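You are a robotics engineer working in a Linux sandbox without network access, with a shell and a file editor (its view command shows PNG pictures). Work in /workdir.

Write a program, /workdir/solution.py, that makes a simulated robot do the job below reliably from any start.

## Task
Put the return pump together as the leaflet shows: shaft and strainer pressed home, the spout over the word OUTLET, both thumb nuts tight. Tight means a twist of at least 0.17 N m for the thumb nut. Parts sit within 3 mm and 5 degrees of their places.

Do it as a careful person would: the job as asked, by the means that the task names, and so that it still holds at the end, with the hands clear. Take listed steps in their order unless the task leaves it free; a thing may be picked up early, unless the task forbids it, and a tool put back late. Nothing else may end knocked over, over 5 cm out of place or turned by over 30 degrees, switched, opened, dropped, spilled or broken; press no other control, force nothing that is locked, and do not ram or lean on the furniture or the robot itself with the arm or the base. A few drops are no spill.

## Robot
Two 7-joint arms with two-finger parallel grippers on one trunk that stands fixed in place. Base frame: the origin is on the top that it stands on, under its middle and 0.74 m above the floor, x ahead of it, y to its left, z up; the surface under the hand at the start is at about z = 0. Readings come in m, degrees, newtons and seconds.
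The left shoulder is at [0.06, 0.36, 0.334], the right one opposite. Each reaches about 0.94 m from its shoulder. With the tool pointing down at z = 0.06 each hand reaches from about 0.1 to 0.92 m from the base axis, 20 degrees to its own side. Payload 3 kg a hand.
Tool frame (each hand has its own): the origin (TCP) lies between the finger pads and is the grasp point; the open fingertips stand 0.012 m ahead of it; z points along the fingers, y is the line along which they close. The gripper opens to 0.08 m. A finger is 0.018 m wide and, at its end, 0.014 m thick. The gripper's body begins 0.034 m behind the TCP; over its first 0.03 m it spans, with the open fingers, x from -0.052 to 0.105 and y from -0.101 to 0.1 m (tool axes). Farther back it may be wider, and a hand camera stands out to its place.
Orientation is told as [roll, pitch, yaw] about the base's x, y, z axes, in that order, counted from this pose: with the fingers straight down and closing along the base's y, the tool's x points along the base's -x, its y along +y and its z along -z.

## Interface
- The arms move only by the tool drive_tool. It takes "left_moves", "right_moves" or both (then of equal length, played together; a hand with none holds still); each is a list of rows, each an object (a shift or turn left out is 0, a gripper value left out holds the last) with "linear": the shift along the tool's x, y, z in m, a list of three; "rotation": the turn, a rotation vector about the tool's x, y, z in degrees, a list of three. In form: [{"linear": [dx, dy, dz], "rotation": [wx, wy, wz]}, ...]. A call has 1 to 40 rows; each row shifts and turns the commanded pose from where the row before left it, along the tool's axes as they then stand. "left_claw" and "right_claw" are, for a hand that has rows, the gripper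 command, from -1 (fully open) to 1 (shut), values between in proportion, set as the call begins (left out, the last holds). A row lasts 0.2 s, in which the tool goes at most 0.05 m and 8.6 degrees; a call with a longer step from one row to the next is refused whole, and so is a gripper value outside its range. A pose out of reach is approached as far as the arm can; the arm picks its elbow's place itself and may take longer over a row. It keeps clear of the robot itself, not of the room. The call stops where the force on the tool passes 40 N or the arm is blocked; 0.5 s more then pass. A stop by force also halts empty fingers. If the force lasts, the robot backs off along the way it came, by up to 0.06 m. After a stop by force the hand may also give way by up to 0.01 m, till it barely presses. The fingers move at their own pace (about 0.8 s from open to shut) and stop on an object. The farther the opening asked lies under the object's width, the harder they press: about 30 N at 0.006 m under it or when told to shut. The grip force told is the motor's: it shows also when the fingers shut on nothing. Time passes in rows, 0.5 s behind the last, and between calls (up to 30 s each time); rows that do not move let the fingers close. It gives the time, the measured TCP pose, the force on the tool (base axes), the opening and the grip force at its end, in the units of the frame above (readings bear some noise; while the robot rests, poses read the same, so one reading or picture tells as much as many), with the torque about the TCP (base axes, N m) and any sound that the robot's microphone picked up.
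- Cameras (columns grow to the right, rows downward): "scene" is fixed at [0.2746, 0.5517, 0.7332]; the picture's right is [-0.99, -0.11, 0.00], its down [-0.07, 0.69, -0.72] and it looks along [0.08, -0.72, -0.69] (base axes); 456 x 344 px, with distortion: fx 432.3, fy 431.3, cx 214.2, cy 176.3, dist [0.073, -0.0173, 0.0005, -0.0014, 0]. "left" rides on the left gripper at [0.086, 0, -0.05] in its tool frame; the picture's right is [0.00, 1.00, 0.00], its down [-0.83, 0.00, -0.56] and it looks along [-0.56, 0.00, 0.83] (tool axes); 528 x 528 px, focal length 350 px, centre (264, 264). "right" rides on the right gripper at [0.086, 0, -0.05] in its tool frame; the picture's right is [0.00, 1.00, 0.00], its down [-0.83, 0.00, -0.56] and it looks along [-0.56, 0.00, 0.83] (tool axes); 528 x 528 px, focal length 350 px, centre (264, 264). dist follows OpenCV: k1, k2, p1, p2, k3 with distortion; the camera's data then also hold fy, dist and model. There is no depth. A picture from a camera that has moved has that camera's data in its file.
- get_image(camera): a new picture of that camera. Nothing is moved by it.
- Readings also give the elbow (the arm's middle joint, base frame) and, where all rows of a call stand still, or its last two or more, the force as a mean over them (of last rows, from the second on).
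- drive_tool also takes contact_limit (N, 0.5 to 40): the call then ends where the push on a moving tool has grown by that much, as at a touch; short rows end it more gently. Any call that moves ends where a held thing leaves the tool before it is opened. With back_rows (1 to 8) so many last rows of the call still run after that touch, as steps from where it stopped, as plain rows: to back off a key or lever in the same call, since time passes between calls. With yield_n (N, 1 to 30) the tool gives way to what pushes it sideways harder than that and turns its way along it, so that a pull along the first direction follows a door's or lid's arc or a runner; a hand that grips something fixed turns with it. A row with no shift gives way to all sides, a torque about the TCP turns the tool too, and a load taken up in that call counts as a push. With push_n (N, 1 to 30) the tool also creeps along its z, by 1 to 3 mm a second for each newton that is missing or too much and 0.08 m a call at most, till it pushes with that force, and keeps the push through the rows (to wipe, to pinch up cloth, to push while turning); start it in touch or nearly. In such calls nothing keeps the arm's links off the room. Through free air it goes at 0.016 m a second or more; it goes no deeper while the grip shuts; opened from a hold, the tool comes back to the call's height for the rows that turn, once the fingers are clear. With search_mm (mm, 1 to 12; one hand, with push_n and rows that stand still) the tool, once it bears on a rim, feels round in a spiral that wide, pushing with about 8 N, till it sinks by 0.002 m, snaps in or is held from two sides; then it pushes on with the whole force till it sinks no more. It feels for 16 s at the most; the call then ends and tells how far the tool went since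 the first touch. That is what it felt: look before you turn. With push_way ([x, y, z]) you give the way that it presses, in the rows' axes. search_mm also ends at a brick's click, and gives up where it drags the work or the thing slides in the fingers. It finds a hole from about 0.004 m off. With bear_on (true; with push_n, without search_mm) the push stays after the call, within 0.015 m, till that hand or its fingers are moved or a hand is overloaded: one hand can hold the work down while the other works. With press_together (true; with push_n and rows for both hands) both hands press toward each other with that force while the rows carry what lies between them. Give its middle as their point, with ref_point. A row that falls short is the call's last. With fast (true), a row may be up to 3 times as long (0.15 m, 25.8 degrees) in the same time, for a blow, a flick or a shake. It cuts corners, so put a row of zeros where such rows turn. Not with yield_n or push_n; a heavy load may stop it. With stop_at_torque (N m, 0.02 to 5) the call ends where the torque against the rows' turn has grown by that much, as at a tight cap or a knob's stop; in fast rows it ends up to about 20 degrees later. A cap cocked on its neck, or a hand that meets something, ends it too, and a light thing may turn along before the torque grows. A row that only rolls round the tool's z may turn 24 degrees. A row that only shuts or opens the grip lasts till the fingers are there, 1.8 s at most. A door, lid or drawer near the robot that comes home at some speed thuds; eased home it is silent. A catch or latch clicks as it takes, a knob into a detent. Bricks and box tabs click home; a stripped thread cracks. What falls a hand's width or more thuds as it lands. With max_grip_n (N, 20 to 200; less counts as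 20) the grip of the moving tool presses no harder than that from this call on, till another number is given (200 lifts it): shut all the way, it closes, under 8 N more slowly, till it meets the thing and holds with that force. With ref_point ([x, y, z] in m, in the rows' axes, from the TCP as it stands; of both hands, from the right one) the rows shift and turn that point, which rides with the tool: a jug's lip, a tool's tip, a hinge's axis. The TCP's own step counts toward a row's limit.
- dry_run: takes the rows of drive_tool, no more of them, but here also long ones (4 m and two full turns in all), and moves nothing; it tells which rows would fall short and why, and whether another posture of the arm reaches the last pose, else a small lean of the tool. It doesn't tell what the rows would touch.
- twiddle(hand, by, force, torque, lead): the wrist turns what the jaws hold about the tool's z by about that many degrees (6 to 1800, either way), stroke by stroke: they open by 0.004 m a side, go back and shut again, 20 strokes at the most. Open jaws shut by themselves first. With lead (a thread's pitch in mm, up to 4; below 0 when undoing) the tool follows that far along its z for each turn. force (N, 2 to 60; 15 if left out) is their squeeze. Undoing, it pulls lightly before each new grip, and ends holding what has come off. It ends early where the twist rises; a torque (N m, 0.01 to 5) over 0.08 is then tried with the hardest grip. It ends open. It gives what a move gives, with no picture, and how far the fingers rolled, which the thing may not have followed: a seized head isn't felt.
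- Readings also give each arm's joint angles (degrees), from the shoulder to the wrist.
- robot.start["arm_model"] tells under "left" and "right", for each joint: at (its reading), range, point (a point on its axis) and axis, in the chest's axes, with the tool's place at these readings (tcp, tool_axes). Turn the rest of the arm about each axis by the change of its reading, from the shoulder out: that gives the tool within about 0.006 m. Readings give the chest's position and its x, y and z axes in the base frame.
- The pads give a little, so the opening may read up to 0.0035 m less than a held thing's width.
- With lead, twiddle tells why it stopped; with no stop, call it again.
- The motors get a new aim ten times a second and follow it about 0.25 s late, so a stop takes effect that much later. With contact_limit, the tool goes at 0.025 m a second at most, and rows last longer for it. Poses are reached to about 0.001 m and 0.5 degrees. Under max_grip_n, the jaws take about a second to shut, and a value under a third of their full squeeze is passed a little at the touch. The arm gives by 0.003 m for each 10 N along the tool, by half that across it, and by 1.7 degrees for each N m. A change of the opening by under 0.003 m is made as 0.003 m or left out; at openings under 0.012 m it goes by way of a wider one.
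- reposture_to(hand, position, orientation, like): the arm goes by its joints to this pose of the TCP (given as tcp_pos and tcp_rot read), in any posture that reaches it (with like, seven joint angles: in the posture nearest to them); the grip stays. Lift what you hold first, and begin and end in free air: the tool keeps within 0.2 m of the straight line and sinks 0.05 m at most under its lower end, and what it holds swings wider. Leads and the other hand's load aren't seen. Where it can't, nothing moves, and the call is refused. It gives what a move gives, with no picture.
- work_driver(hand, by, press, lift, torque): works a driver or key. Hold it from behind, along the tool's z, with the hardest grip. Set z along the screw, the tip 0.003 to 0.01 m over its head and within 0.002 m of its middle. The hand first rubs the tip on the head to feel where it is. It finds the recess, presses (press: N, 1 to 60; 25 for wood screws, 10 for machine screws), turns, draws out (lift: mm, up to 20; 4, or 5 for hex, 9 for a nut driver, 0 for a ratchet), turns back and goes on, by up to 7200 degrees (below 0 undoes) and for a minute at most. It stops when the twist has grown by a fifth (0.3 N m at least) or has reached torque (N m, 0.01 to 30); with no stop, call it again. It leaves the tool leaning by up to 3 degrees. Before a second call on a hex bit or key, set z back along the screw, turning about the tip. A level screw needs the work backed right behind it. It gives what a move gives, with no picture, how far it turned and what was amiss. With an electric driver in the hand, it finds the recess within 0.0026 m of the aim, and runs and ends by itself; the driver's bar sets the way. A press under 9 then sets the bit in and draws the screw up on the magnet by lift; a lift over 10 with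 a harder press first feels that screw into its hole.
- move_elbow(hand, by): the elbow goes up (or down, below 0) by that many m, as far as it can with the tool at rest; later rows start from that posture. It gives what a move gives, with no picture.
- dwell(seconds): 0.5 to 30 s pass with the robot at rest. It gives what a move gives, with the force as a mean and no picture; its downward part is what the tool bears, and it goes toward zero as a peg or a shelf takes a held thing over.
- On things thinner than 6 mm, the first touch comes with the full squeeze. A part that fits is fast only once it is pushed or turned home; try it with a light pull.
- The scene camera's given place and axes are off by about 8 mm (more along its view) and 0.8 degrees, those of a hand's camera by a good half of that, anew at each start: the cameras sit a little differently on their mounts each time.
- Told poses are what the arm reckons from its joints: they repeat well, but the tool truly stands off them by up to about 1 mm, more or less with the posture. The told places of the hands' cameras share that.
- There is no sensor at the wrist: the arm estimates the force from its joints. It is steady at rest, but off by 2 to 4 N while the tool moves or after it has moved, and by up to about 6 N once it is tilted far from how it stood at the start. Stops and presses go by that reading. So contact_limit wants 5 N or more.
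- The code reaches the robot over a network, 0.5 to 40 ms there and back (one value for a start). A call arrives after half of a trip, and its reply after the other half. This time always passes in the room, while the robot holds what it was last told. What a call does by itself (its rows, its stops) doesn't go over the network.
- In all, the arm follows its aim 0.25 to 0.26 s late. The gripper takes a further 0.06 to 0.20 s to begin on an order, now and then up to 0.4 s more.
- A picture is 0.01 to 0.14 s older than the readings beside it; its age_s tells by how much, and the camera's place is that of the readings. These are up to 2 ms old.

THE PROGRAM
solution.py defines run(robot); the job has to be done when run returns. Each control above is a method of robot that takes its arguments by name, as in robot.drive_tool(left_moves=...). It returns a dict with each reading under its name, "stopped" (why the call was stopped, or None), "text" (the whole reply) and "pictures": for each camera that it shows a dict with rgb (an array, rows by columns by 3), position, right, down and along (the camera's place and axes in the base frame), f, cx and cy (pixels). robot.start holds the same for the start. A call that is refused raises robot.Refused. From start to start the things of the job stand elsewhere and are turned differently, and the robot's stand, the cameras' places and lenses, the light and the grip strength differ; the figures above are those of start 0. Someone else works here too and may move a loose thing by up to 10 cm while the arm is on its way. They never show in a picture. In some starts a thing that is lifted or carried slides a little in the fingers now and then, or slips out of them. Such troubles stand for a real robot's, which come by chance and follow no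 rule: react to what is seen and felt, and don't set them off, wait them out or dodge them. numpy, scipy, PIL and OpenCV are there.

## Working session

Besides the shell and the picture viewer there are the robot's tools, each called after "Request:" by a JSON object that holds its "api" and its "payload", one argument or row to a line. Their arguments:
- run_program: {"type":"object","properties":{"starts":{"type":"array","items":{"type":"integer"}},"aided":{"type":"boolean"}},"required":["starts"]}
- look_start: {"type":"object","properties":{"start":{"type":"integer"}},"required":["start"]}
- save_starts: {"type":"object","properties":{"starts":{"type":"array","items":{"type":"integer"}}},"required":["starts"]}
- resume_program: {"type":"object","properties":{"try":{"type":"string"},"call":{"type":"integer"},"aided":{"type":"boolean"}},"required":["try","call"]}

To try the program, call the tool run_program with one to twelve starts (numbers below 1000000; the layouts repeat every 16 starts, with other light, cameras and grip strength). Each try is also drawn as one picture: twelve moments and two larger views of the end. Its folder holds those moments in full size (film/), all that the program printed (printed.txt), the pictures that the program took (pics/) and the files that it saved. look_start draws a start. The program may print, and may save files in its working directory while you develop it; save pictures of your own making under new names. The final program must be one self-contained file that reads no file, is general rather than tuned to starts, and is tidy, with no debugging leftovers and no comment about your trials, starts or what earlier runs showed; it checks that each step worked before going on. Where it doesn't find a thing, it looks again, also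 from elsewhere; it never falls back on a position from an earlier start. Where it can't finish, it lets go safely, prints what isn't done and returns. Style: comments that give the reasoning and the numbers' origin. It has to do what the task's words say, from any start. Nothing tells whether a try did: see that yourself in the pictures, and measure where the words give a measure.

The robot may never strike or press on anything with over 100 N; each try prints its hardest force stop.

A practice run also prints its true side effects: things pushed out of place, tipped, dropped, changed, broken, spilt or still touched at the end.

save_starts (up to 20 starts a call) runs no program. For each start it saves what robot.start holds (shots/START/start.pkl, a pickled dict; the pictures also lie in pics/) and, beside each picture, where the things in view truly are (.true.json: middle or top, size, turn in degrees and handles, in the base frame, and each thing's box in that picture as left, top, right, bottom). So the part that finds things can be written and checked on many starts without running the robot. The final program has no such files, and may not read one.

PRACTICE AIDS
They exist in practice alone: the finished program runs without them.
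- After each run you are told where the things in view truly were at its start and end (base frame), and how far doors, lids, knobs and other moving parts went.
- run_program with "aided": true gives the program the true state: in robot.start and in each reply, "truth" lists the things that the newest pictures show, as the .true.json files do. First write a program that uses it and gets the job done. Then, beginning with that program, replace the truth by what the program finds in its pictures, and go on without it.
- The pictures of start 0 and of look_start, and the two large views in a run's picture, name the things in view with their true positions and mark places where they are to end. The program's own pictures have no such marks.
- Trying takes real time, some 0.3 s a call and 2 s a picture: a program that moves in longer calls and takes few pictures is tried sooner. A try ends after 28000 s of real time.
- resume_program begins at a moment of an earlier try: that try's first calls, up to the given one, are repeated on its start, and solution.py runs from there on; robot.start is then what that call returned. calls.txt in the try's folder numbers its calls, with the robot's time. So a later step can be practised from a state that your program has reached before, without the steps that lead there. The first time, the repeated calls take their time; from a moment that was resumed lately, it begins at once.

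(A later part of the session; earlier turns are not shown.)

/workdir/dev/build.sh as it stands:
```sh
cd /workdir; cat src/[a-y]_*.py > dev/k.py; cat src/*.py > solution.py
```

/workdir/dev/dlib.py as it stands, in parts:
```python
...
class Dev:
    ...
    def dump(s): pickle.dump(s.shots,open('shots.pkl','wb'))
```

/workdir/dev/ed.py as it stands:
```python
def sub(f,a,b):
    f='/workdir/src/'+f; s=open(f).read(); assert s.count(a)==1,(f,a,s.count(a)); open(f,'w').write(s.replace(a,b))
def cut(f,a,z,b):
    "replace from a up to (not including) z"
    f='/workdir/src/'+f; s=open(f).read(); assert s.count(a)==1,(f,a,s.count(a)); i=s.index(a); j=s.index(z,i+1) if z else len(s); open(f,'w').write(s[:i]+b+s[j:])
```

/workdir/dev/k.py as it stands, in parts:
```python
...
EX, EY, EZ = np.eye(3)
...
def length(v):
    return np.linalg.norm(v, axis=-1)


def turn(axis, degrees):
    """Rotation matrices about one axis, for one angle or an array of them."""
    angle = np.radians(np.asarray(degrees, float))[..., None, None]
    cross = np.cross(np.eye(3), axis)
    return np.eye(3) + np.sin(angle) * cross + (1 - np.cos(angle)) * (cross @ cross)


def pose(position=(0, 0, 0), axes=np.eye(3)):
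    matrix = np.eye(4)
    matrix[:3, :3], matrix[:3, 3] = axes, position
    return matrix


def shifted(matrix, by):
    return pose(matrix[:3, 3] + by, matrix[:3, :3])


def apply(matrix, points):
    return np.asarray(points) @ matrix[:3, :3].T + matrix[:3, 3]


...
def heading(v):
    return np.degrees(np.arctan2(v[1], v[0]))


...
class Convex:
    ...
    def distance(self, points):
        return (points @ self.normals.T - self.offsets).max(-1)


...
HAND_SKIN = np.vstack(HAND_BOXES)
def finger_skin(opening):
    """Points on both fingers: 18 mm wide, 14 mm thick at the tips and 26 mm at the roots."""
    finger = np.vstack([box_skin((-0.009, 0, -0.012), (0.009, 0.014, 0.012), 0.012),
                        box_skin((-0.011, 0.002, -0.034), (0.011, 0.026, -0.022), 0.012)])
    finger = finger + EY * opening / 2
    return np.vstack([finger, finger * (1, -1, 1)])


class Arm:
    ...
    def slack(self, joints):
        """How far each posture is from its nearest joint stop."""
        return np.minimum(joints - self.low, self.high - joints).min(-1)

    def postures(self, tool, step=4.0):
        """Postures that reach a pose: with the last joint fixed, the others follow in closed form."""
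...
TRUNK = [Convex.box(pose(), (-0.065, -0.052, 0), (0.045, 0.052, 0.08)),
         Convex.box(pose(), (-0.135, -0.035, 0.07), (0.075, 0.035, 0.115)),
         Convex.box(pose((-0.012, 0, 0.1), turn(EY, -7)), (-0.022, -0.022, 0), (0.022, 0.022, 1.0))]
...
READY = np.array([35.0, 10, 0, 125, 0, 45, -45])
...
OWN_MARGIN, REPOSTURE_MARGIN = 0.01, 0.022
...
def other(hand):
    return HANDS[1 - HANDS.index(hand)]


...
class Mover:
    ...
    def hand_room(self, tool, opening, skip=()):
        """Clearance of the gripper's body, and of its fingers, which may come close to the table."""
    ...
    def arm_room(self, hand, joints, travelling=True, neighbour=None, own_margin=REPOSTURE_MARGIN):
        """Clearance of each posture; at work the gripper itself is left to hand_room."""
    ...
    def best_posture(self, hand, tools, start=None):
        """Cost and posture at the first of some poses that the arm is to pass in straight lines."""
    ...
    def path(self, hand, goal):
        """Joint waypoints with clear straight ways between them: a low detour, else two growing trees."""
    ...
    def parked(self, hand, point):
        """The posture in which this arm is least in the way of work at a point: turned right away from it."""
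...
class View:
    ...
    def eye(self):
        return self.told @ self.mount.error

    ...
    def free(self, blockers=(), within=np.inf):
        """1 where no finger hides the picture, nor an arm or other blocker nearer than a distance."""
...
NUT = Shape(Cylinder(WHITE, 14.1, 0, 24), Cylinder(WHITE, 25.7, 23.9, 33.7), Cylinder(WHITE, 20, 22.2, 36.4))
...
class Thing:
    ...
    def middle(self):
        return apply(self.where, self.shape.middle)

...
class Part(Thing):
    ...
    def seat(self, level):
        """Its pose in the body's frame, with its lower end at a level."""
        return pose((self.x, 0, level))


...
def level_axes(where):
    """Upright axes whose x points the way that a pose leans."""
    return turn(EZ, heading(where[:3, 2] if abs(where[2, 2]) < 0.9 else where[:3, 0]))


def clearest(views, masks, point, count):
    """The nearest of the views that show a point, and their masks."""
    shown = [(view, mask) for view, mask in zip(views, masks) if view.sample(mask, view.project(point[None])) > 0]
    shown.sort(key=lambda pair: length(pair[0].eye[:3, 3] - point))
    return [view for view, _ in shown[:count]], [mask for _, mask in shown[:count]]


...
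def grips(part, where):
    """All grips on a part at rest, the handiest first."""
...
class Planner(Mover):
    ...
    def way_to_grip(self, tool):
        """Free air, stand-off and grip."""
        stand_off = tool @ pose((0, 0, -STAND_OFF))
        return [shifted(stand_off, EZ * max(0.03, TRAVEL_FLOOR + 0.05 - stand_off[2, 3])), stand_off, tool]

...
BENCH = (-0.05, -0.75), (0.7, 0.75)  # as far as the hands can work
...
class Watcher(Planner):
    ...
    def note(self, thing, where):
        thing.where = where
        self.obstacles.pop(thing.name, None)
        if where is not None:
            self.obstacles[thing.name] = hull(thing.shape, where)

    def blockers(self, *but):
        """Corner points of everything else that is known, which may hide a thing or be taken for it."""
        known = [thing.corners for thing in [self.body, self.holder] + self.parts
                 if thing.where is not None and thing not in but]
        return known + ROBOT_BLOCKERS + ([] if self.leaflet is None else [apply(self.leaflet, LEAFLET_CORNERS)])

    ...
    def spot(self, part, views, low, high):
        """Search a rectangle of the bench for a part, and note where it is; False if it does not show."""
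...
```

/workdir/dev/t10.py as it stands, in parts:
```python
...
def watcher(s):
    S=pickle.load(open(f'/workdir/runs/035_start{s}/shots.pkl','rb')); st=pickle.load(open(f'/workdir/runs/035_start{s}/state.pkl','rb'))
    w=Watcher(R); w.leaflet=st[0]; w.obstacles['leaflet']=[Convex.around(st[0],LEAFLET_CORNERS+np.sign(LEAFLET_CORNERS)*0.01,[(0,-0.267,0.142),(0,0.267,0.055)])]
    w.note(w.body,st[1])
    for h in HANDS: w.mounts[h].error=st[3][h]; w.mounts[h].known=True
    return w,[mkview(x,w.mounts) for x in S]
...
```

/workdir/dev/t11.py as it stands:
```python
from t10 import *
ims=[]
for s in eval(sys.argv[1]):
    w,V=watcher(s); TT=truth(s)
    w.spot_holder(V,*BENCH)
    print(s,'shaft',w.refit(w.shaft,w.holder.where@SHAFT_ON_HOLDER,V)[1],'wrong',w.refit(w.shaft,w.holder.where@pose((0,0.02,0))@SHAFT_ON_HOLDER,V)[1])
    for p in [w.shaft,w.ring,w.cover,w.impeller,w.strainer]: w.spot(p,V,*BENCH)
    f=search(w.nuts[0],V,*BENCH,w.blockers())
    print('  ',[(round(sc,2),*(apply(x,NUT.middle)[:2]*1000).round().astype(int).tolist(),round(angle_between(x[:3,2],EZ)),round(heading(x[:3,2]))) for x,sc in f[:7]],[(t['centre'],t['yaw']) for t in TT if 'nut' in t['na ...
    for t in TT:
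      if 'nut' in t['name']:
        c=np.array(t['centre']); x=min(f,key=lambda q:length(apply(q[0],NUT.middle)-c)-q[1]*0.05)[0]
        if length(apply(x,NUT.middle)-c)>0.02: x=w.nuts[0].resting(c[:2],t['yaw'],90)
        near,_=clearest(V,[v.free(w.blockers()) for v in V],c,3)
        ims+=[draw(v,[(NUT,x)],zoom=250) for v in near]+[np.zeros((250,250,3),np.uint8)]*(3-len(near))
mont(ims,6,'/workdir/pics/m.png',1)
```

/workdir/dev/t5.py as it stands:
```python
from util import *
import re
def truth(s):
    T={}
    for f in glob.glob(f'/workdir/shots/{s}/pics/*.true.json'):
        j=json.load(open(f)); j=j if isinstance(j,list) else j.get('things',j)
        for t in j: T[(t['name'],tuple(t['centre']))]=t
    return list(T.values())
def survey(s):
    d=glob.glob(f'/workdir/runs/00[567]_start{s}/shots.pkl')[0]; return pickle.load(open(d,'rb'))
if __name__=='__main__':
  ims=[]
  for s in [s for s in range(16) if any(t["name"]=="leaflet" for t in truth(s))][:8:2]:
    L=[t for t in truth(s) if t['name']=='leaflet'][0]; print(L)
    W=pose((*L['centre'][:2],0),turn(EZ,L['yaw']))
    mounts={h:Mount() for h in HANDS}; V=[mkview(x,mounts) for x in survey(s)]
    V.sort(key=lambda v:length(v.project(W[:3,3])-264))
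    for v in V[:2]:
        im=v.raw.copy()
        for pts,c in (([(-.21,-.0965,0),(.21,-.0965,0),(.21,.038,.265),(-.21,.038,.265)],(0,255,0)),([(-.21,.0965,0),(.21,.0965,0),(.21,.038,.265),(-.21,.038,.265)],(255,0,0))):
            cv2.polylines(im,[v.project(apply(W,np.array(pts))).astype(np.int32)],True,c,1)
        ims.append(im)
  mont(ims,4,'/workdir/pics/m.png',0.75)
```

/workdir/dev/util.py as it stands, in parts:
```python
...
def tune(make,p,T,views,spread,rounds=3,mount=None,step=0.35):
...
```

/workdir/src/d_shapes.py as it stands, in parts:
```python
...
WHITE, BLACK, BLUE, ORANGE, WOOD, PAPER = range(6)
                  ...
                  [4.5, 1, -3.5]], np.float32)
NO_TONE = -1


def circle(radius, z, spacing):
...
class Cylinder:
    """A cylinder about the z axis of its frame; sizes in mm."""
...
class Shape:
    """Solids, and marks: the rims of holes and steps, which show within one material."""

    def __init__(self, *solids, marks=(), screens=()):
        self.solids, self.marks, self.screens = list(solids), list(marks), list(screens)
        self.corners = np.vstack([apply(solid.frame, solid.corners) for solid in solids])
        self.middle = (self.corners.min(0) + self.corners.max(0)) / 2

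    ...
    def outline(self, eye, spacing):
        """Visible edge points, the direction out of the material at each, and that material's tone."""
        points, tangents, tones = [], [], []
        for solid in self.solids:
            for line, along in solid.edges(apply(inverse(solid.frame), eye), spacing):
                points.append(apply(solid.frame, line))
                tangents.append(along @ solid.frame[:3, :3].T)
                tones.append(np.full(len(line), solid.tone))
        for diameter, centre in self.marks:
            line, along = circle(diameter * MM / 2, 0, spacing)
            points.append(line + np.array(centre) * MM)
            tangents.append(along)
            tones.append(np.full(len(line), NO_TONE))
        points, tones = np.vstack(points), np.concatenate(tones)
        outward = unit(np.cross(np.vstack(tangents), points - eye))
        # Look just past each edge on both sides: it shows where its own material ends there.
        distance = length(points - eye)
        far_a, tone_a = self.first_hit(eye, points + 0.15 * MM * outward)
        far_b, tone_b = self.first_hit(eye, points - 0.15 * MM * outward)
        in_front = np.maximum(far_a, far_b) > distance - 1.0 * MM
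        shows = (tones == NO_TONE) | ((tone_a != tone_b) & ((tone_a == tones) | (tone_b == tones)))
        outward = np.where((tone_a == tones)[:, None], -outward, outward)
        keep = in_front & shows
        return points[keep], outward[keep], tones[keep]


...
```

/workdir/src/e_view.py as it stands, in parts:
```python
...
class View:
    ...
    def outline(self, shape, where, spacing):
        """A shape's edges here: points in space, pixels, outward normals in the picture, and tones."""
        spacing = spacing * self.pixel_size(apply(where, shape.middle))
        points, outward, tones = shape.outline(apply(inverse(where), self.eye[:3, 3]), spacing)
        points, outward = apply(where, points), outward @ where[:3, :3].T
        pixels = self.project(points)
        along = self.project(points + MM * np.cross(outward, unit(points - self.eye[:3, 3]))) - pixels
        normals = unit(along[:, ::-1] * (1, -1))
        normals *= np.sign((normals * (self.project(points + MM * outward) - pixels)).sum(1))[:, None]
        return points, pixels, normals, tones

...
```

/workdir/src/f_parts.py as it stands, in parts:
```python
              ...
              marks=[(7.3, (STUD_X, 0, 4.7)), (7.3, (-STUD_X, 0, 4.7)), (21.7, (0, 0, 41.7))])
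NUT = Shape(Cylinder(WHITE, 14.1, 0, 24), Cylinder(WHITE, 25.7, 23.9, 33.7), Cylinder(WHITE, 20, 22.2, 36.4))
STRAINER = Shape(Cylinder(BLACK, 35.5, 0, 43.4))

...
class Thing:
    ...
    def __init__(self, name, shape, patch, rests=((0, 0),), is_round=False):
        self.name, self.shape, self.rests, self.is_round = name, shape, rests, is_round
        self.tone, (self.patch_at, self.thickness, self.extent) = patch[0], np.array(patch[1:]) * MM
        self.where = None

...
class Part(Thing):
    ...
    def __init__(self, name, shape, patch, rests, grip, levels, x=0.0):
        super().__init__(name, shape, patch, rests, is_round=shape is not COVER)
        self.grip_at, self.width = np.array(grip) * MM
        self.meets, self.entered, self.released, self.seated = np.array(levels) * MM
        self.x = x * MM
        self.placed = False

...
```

View /workdir/pics/m.png

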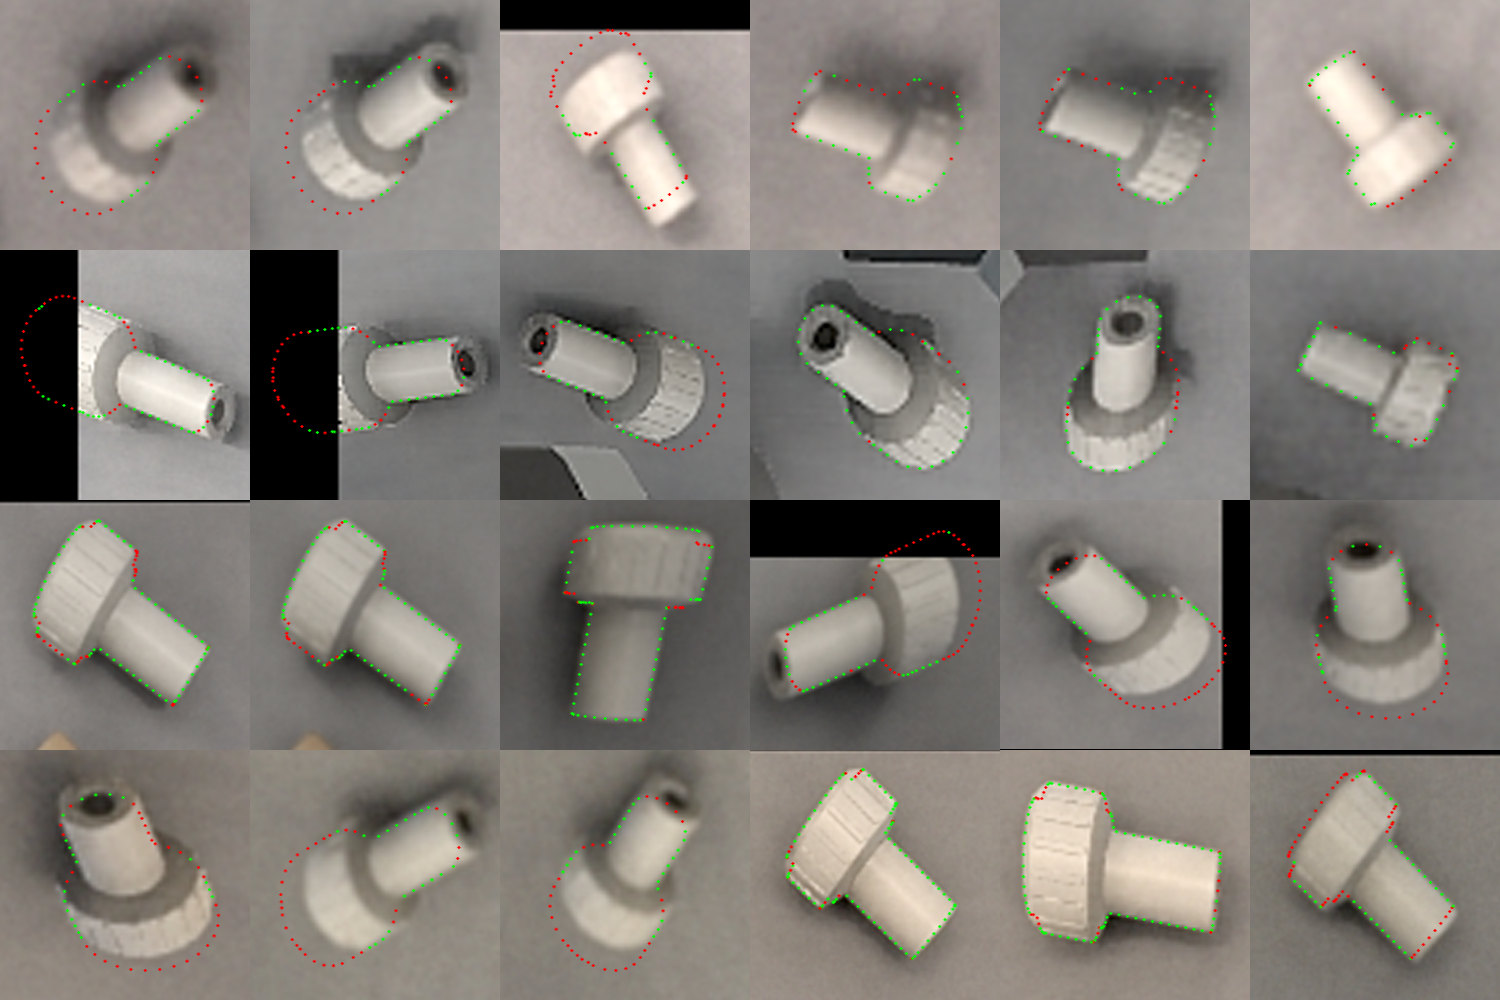

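```bash
cd /workdir/dev && python - <<'E'
from ed import *
sub('d_shapes.py','''NO_TONE = -1
''','''NO_TONE = -1
SHADED = -2  # an upright white face, which may look just like the bench
''')
sub('d_shapes.py','''    def __init__(self, *solids, marks=(), screens=()):
        self.solids, self.marks, self.screens = list(solids), list(marks), list(screens)
''','''    def __init__(self, *solids, marks=(), screens=(), ends=()):
        self.solids, self.marks, self.screens = list(solids), list(marks), list(screens)
        self.on_its_side = Shape(*solids, *ends) if ends else self
''')
sub('d_shapes.py','return points[keep], outward[keep], tones[keep]','return points[keep], outward[keep], np.maximum(tones[keep], NO_TONE)')
sub('e_view.py','''        points, outward, tones = shape.outline(apply''','''        shape = shape.on_its_side if abs(where[2, 2]) < 0.5 else shape
        points, outward, tones = shape.outline(apply''')
sub('f_parts.py','''Cylinder(WHITE, 20, 22.2, 36.4))
''','''Cylinder(WHITE, 20, 22.2, 36.4),
            ends=[Cylinder(SHADED, 14.1, -0.05, 0), Cylinder(BLACK, 6.5, -0.1, 0), Cylinder(SHADED, 25.7, 23.85, 23.9),
                  Cylinder(SHADED, 20.1, 22.15, 23.9), Cylinder(SHADED, 20, 36.4, 36.45)])
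''')
E
sh build.sh; cd /workdir/dev; python t11.py "[0,2,4,7]"
```

```text
0 shaft 0.9415929488675175 wrong 0.19624059261268828
   [(np.float64(0.79), 285, -354, 82, -120), (np.float64(0.75), 285, -353, 89, -118), (np.float64(0.59), 236, -427, 90, -21), (np.float64(0.51), 238, -429, 79, -15), (np.float64(0.36), 526, 652, 90, -156), (np.float64(0.32), 691, 600, 90, 0), (np.float64(0.32), 694, 602, 77, 0)] [([0.285, -0.353, 0.013], 62.0), ([0.237, -0.427, 0.013], 158.0)]
2 shaft 0.9826439718194881 wrong 0.0
   [(np.float64(0.89), 240, -4, 86, -97), (np.float64(0.88), 240, -3, 89, -97), (np.float64(0.85), 84, -38, 90, -116), (np.float64(0.59), 83, -39, 79, -114), (np.float64(0.38), 79, -44, 0, -35), (np.float64(0.37), 75, -40, 180, -1), (np.float64(0.31), -3, -479, 180, 0)] [([0.24, -0.003, 0.013], 83.0), ([0.084, -0.039, 0.013], 64.0)]
4 shaft 0.8609136440516637 wrong 0.23161243746021293
   [(np.float64(0.89), 216, -279, 89, -145), (np.float64(0.82), 215, -280, 84, -145), (np.float64(0.82), 203, -212, 84, -78), (np.float64(0.8), 203, -211, 88, -79), (np.float64(0.38), 204, -289, 180, 0), (np.float64(0.37), 215, -281, 0, 155), (np.float64(0.31), 680, 580, 77, -42)] [([0.203, -0.211, 0.013], 101.0), ([0.216, -0.279, 0.013], 35.0)]
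7 shaft 0.9728413333655408 wrong 0.10526290353103607
   [(np.float64(0.8), 249, -135, 91, -131), (np.float64(0.72), 161, 82, 88, -115), (np.float64(0.71), 160, 82, 80, -113), (np.float64(0.62), 248, -137, 79, -136), (np.float64(0.41), -58, -582, 77, 82), (np.float64(0.4), -11, -582, 78, 89), (np.float64(0.38), -19, -583, 91, -90)] [([0.25, -0.134, 0.013], 48.0), ([0.162, 0.083, 0.013], 65.0)]
```

View /workdir/pics/m.png

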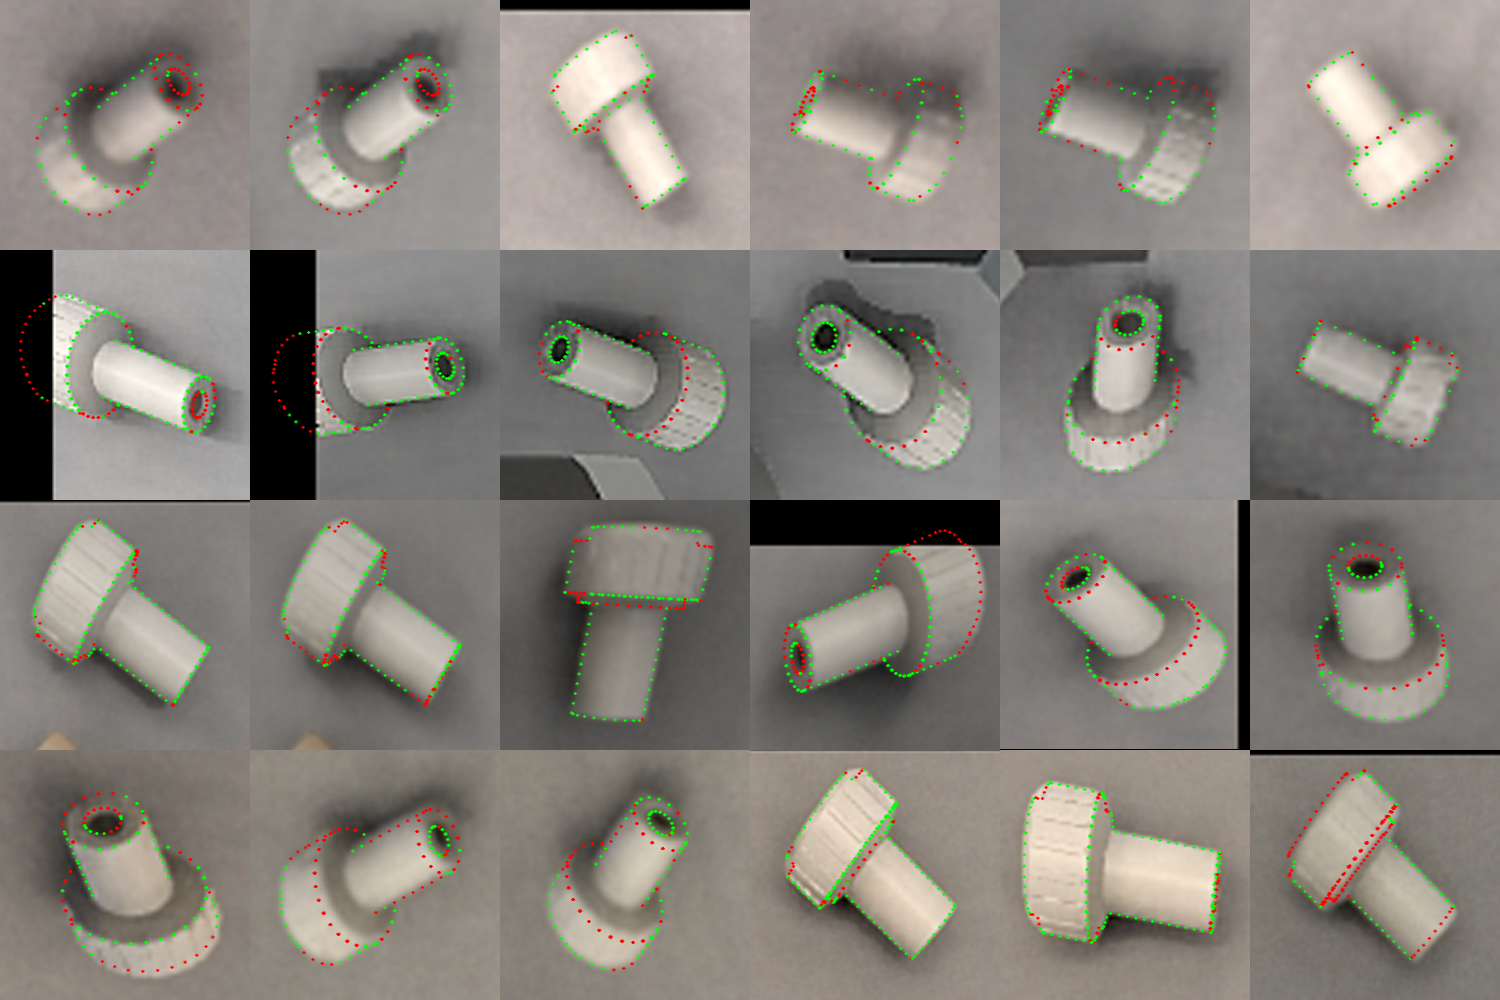

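```bash
cd /workdir/dev && cat > t12.py <<'E'
from t10 import *
def make(p):
    return Shape(Cylinder(WHITE, p['d'], 0, 24), Cylinder(WHITE, p['D'], p['hb'], p['ht']), Cylinder(WHITE, p['dt'], 25, p['top']),
            ends=[Cylinder(SHADED, p['d'], -0.05, 0), Cylinder(BLACK, p['hole'], -0.1, 0), Cylinder(SHADED, p['D'], p['hb']-0.05, p['hb']),
                  Cylinder(SHADED, p['dt'], p['top'], p['top']+0.05)])
for s,k in ((2,0),(2,1),(4,0),(4,1),(7,0),(7,1)):
    w,V=watcher(s); TT=[t for t in truth(s) if 'nut' in t['name']]; t=TT[k]; c=np.array(t['centre'])
    near,_=clearest(V,[v.free(w.blockers()) for v in V],c,4); near=[v for v in near if length(v.eye[:3,3]-c)<0.3]
    if not near: continue
    x=pose(c,turn(EZ,t['yaw']+180)@turn(EY,90))@pose(-NUT.middle)
    tune(make,dict(d=14.1,D=25.7,hb=23,ht=33.7,dt=20,top=36.4,hole=6.5),x,near,[.002,.002,.001,2,2,2],rounds=2)
E
python t12.py | cut -c1-170
```

```text
0.769 -0.501 {'d': 13.99, 'D': 25.79, 'hb': 23.15, 'ht': 34.4, 'dt': 19.61, 'top': 36.31, 'hole': 5.8} [ 199.48 -193.37   13.17] [ 61.57  74.7  -60.81]
0.799 -0.522 {'d': 13.98, 'D': 25.7, 'hb': 23.22, 'ht': 35.1, 'dt': 19.92, 'top': 36.27, 'hole': 5.1} [ 199.47 -193.33   13.19] [ 61.32  74.75 -60.64]
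0.863 -0.475 {'d': 13.97, 'D': 25.35, 'hb': 23.11, 'ht': 34.4, 'dt': 20.13, 'top': 36.33, 'hole': 7.2} [ 230.9  -268.68   12.82] [ 106.12   33.84 -107.79]
0.845 -0.482 {'d': 13.96, 'D': 25.35, 'hb': 23.14, 'ht': 34.3, 'dt': 20.24, 'top': 36.33, 'hole': 7.27} [ 230.91 -268.61   12.8 ] [ 105.46   33.86 -108.05]
0.643 -0.499 {'d': 14.19, 'D': 25.7, 'hb': 23.24, 'ht': 33.85, 'dt': 19.3, 'top': 36.18, 'hole': 7.2} [168.54  98.61  11.73] [ 85.15  54.76 -88.13]
0.654 -0.506 {'d': 14.23, 'D': 25.74, 'hb': 23.26, 'ht': 34.12, 'dt': 20.0, 'top': 36.22, 'hole': 7.9} [168.3   98.62  10.8 ] [ 84.26  54.38 -88.53]
```

```bash
cd /workdir/dev && python - <<'E'
from ed import *
cut('f_parts.py','NUT = Shape(','STRAINER =','''NUT = Shape(Cylinder(WHITE, 14, 0, 24), Cylinder(WHITE, 25.6, 23.2, 34.1), Cylinder(WHITE, 20, 25, 36.3),
            ends=[Cylinder(SHADED, 14, -0.05, 0), Cylinder(BLACK, 7.1, -0.1, 0),
                  Cylinder(SHADED, 25.6, 23.15, 23.2), Cylinder(SHADED, 20, 36.3, 36.35)])
''')
E
sh build.sh; cd /workdir/dev; (python t10.py "range(0,4)" > /tmp/a.txt 2>&1 & python t10.py "range(4,8)" > /tmp/b.txt 2>&1; wait); cat /tmp/a.txt /tmp/b.txt | sed 's/np.float64//g'
```

```text
START 0 20.5 body [ 0.29 -0.12]
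   shaft [0.119 0.166 0.05 ] err 0.6 direct 2.0 ((2.0), 'right', 30, '') 5.8
   impeller [0.295 0.044 0.033] err 0.8 direct 1.4 ((1.4), 'left', 15, '') 6.1
   seal ring [0.145 0.077 0.02 ] err 0.2 direct 3.5 ((3.5), 'right', 15, '') 7.9
   cover [ 0.141 -0.193  0.02 ] err 0.7 direct 1.1 ((1.1), 'left', 15, '') 1.2
   first thumb nut [ 0.284 -0.354  0.012] err 1.3 direct None ((1.2), 'left', 90, 'relay') 1.9
   second thumb nut [ 0.237 -0.427  0.012] err 0.4 direct 4.7 ((4.7), 'right', 45, '') 0.6
   strainer [ 0.447 -0.345  0.017] err 0.3 direct None ((2.4), 'right', 90, 'relay') 2.8
START 1 21.8 body [ 0.29 -0.02]
   shaft [0.146 0.253 0.05 ] err 1.2 direct 2.3 ((2.3), 'right', 30, '') 4.3
   impeller [0.459 0.158 0.033] err 0.3 direct 1.2 ((1.2), 'left', 0, '') 5.9
   seal ring [0.121 0.164 0.02 ] err 0.9 direct 3.6 ((3.6), 'right', 15, '') 7.7
   cover [ 0.392 -0.161  0.021] err 0.2 direct 0.8 ((0.8), 'left', 0, '') 0.2
   first thumb nut [ 0.399 -0.495  0.013] err 1.1 direct 3.9 ((3.9), 'right', 60, '') 0.4
   second thumb nut [ 0.249 -0.341  0.012] err 1.0 direct None ((1.7), 'left', 105, 'relay') 2.7
   strainer [ 0.225 -0.226  0.017] err 1.5 direct None ((1.1), 'left', 90, 'relay') 2.4
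START 2 21.2 body [0.29 0.18]
   shaft [0.383 0.456 0.051] err 0.8 direct 2.4 ((2.4), 'left', 30, '') 9.9
   impeller [0.206 0.318 0.033] err 0.7 direct 2.6 ((2.6), 'right', 15, '') 3.9
   seal ring [0.353 0.368 0.021] err 0.5 direct 2.9 ((2.9), 'right', 0, '') 8.2
   cover [ 0.215 -0.24   0.021] err 9000 direct 3.3 ((3.3), 'right', 45, '') 4.7
   first thumb nut [ 0.24  -0.003  0.012] err 0.4 direct 3.5 ((3.5), 'left', 60, '') 0.8
   second thumb nut [ 0.084 -0.038  0.012] err 0.7 direct None None 4.7
   strainer [ 0.373 -0.022  0.018] err 0.2 direct 2.5 ((2.5), 'right', 60, '') 0.9
START 3 21.8 body [0.29 0.18]
   shaft [0.194 0.555 0.051] err 0.5 direct 2.7 ((2.7), 'left', 45, '') 6.2
   impeller [0.294 0.348 0.033] err 0.4 direct 1.6 ((1.6), 'right', 15, '') 5.0
   seal ring [0.152 0.472 0.021] err 0.8 direct None None 3.5
   cover [ 0.293 -0.035  0.021] err 1.1 direct 0.8 ((0.8), 'right', 0, '') 0.6
   first thumb nut [ 0.369 -0.192  0.011] err 2.4 direct 3.8 ((3.8), 'left', 60, '') 1.3
   second thumb nut [ 0.269 -0.143  0.013] err 1.3 direct 2.7 ((2.7), 'left', 60, '') 0.5
   strainer [ 0.19  -0.25   0.018] err 1.6 direct 3.0 ((3.0), 'left', 45, '') 1.0
START 4 20.8 body [ 0.29 -0.12]
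   shaft [0.118 0.226 0.051] err 0.9 direct 2.1 ((2.1), 'right', 30, '') 4.6
   impeller [0.221 0.068 0.033] err 0.7 direct 1.7 ((1.7), 'left', 15, '') 10.2
   seal ring [0.128 0.134 0.021] err 1.0 direct 3.3 ((3.3), 'right', 15, '') 8.4
   cover [ 0.144 -0.093  0.021] err 0.7 direct 0.8 ((0.8), 'left', 0, '') 0.2
   first thumb nut [ 0.216 -0.28   0.012] err 0.7 direct None ((2.7), 'left', 105, 'relay') 3.0
   second thumb nut [ 0.203 -0.212  0.012] err 1.2 direct None ((5.4), 'left', 90, 'relay') 4.9
   strainer [ 0.35  -0.424  0.017] err 0.4 direct 2.4 ((2.4), 'right', 60, '') 0.7
START 5 19.8 body [0.291 0.03 ]
   shaft [0.208 0.413 0.05 ] err 1.4 direct 2.5 ((2.5), 'right', 30, '') 4.1
   impeller [0.354 0.256 0.034] err 1.4 direct 1.3 ((1.3), 'right', 0, '') 5.2
   seal ring [0.216 0.32  0.02 ] err 1.2 direct 3.4 ((3.4), 'right', 15, '') 6.0
   cover [ 0.438 -0.024  0.022] err 1.1 direct 1.0 ((1.0), 'right', 0, '') 0.5
   first thumb nut [0.169 0.039 0.012] err 1.0 direct None None 4.6
   second thumb nut [ 0.361 -0.229  0.013] err 1.0 direct 2.5 ((2.5), 'right', 60, '') 0.6
   strainer [ 0.283 -0.266  0.018] err 1.9 direct 2.8 ((2.8), 'left', 60, '') 1.5
START 6 21.6 body [0.241 0.23 ]
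   shaft [0.084 0.599 0.05 ] err 0.5 direct 3.0 ((3.0), 'left', 45, '') 5.5
   impeller [0.341 0.344 0.033] err 0.3 direct 1.5 ((1.5), 'right', 0, '') 6.2
   seal ring [0.109 0.509 0.02 ] err 0.5 direct None None 3.4
   cover [ 0.216 -0.059  0.021] err 1.6 direct 1.3 ((1.3), 'right', 15, '') 4.4
   first thumb nut [0.369 0.276 0.012] err 0.8 direct None ((2.0), 'right', 90, 'relay') 4.3
   second thumb nut [0.34  0.104 0.013] err 0.8 direct None ((1.1), 'right', 90, 'relay') 2.2
   strainer [ 0.111 -0.053  0.017] err 1.6 direct None None 5.0
START 7 21.5 body [0.289 0.079]
   shaft [0.395 0.405 0.05 ] err 1.3 direct 1.5 ((1.5), 'left', 15, '') 6.9
   impeller [0.279 0.238 0.033] err 0.6 direct 1.2 ((1.2), 'right', 0, '') 4.1
   seal ring [0.373 0.315 0.02 ] err 0.5 direct 2.9 ((2.9), 'right', 0, '') 6.6
   cover [ 0.189 -0.034  0.022] err 1.3 direct 1.0 ((1.0), 'left', 15, '') 1.1
   first thumb nut [ 0.249 -0.135  0.013] err 1.4 direct None ((0.9), 'left', 90, 'relay') 1.9
   second thumb nut [0.161 0.082 0.012] err 1.9 direct None ((6.7), 'left', 90, 'relay') 3.1
   strainer [ 0.279 -0.052  0.018] err 1.5 direct None ((2.1), 'left', 90, 'relay') 2.4
```

```bash
cd /workdir/dev && cat > t13.py <<'E'
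from t10 import *
import os
def state(s):
    f=f'/tmp/w{s}.pkl'
    w,V=watcher(s)
    if not os.path.exists(f):
        for p in [w.shaft,w.ring,w.cover,w.impeller,w.strainer]+w.nuts: w.spot(p,V,*BENCH)
        pickle.dump([t.where for t in [w.holder]+w.parts],open(f,'wb'))
    for t,x in zip([w.holder]+w.parts,pickle.load(open(f,'rb'))): w.note(t,x)
    return w
if __name__=='__main__':
  for s,k in ((2,5),(5,4),(6,6),(3,2),(6,2)):
    w=state(s)
    for p in w.parts[:k]: w.note(p,w.body.where@p.seat(p.seated)); p.placed=True
    p=w.parts[k]; print('==',s,p.name,p.middle.round(3),round(heading(level_axes(p.where)[:,0])))
    out=[]
    for g in grips(p,p.where):
        T=p.where@g.held; way=w.way_to_grip(T)
        rooms=[w.hand_room(t,g.opening,[p.name]) for t in way[-2:]+[shifted(T,EZ*0.04)]]
        if min(rooms)<0: continue
        arm=w.arms[g.hand]; J=arm.postures(T,6.0); J=J[arm.slack(J)>3]
        r=w.arm_room(g.hand,J,False,w.parked(other(g.hand),T[:3,3]),OWN_MARGIN).max() if len(J) else -1
        J=arm.postures(way[0],6.0); J=J[arm.slack(J)>3]
        r0=w.arm_room(g.hand,J,True,w.parked(other(g.hand),T[:3,3]),OWN_MARGIN).max() if len(J) else -1
        out.append((min(r,r0),g.hand,round(g.width*1000),'z',T[:3,2].round(1),'x',T[:3,0].round(1),(np.array(rooms)*1000).round(),round(r*1000),round(r0*1000),w.best_posture(g.hand,way,READY)[0]))
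    for o in sorted(out,key=lambda o:-o[0])[:6]: print('  ',*o[1:])
E
python t13.py
```

```text
== 2 second thumb nut [ 0.084 -0.038  0.012] -116
== 5 first thumb nut [0.169 0.039 0.012] -44
== 6 strainer [ 0.111 -0.053  0.017] 176
== 3 seal ring [0.152 0.472 0.021] -116
   left 5 z [-0.5 -0.  -0.9] x [ 0.9  0.1 -0.5] [42.  0. 34.] 24 36 inf
   left 5 z [-0.5 -0.  -0.9] x [-0.9 -0.1  0.5] [42.  0. 34.] 24 28 inf
   left 5 z [-0.3 -0.6 -0.7] x [-0.3 -0.6  0.7] [29.  0. 29.] 22 57 3.094151944077807
   left 5 z [-0.3 -0.6 -0.7] x [-0.3 -0.6  0.7] [29.  0. 29.] 18 57 3.9148420802607924
   left 5 z [-0.2 -0.4 -0.9] x [-0.4 -0.8  0.5] [46.  0. 34.] 6 31 8.335330829698291
   left 5 z [-0.6  0.3 -0.7] x [-0.6  0.3  0.7] [44.  1. 33.] 1 40 inf
== 6 seal ring [0.109 0.509 0.02 ] -74
   left 5 z [-0.3 -0.4 -0.9] x [ 0.6  0.6 -0.5] [42.  0. 34.] 42 51 3.360845065530432
   left 5 z [ 0.1 -0.5 -0.9] x [ 0.2 -0.8  0.5] [46.  0. 34.] 36 54 3.9756823283677973
   left 5 z [-0.7 -0.2 -0.7] x [-0.7 -0.2  0.7] [44.  1. 33.] 36 57 1.9123955042690277
   left 5 z [-0.3 -0.4 -0.9] x [-0.6 -0.6  0.5] [42.  0. 34.] 29 39 3.631855927377571
   left 5 z [-0.5 -0.1 -0.9] x [ 0.8  0.2 -0.5] [46.  3. 34.] 27 38 inf
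   left 5 z [-0.5 -0.1 -0.9] x [-0.8 -0.2  0.5] [46.  3. 34.] 27 41 inf
```

```bash
cd /workdir/dev && cat > t14.py <<'E'
from t13 import *
for s,k in ((2,5),(5,4),(6,6)):
    w=state(s)
    for p in w.parts[:k]: w.note(p,w.body.where@p.seat(p.seated)); p.placed=True
    p=w.parts[k]; print('==',s,p.name,p.middle.round(3),round(heading(level_axes(p.where)[:,0])))
    for g in grips(p,p.where)[::2]:
        T=p.where@g.held; way=w.way_to_grip(T); o=[]
        for t in way[-2:]+[shifted(T,EZ*0.04)]:
            P=apply(t,np.vstack([HAND_SKIN,finger_skin(g.opening)]))
            d={n:min(x.distance(P).min() for x in ps) for n,ps in list(w.obstacles.items())+[('foot',TRUNK[:1]),('bracket',TRUNK[1:2]),('pole',TRUNK[2:])] if n!=p.name}
            d['table']=apply(t,HAND_SKIN)[:,2].min(); n=min(d,key=d.get); o.append((n,round(d[n]*1000)))
        if min(x[1] for x in o)>-8: print(round(g.width*1000),'z',T[:3,2].round(1),'x',T[:3,0].round(1),o)
E
python t14.py
```

```text
== 2 second thumb nut [ 0.084 -0.038  0.012] -116
36 z [-0.4  0.2 -0.9] x [ 0.8 -0.4 -0.5] [('bracket', 17), ('table', -7), ('bracket', -2)]
== 5 first thumb nut [0.169 0.039 0.012] -44
25 z [ 0. -0. -1.] x [ 0.7 -0.7  0. ] [('cover', 14), ('pump body', -4), ('pump body', 3)]
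25 z [ 0. -0. -1.] x [-0.7  0.7 -0. ] [('cover', 12), ('pump body', -2), ('pump body', 3)]
36 z [ 0. -0. -1.] x [0.7 0.7 0. ] [('cover', 10), ('pump body', -7), ('pump body', 4)]
36 z [ 0. -0. -1.] x [-0.7 -0.7 -0. ] [('bracket', 7), ('pump body', -7), ('pump body', 4)]
36 z [ 0.2  0.2 -1. ] x [-0.7 -0.7 -0.3] [('bracket', 0), ('pump body', -1), ('bracket', 1)]
36 z [ 0.2  0.2 -1. ] x [0.7 0.7 0.3] [('bracket', 18), ('pump body', -1), ('pump body', 10)]
25 z [ 0.2 -0.2 -1. ] x [-0.7  0.7 -0.3] [('bracket', -2), ('bracket', -3), ('bracket', 4)]
25 z [ 0.2 -0.2 -1. ] x [ 0.7 -0.7  0.3] [('bracket', -2), ('bracket', -3), ('bracket', 4)]
36 z [ 0.3  0.4 -0.9] x [0.6 0.6 0.5] [('bracket', -2), ('bracket', 2), ('bracket', 8)]
36 z [ 0.3  0.4 -0.9] x [-0.6 -0.6 -0.5] [('bracket', -2), ('table', -7), ('bracket', 1)]
== 6 strainer [ 0.111 -0.053  0.017] 176
36 z [-0. -0. -1.] x [ 1.  -0.1 -0. ] [('bracket', -2), ('bracket', -6), ('bracket', -6)]
36 z [-0.3  0.  -1. ] x [ 1.  -0.1 -0.3] [('bracket', 9), ('bracket', -5), ('bracket', -6)]
36 z [-0.3  0.  -1. ] x [-1.   0.1  0.3] [('bracket', 14), ('foot', -6), ('bracket', -3)]
36 z [-0.5  0.  -0.9] x [ 0.9 -0.1 -0.5] [('bracket', 30), ('table', -6), ('bracket', 0)]
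36 z [-0.5  0.  -0.9] x [-0.9  0.1  0.5] [('bracket', 24), ('bracket', -4), ('bracket', 10)]
43 z [ 0.1  0.7 -0.7] x [0.1 0.7 0.7] [('foot', 31), ('foot', 2), ('foot', 9)]
```

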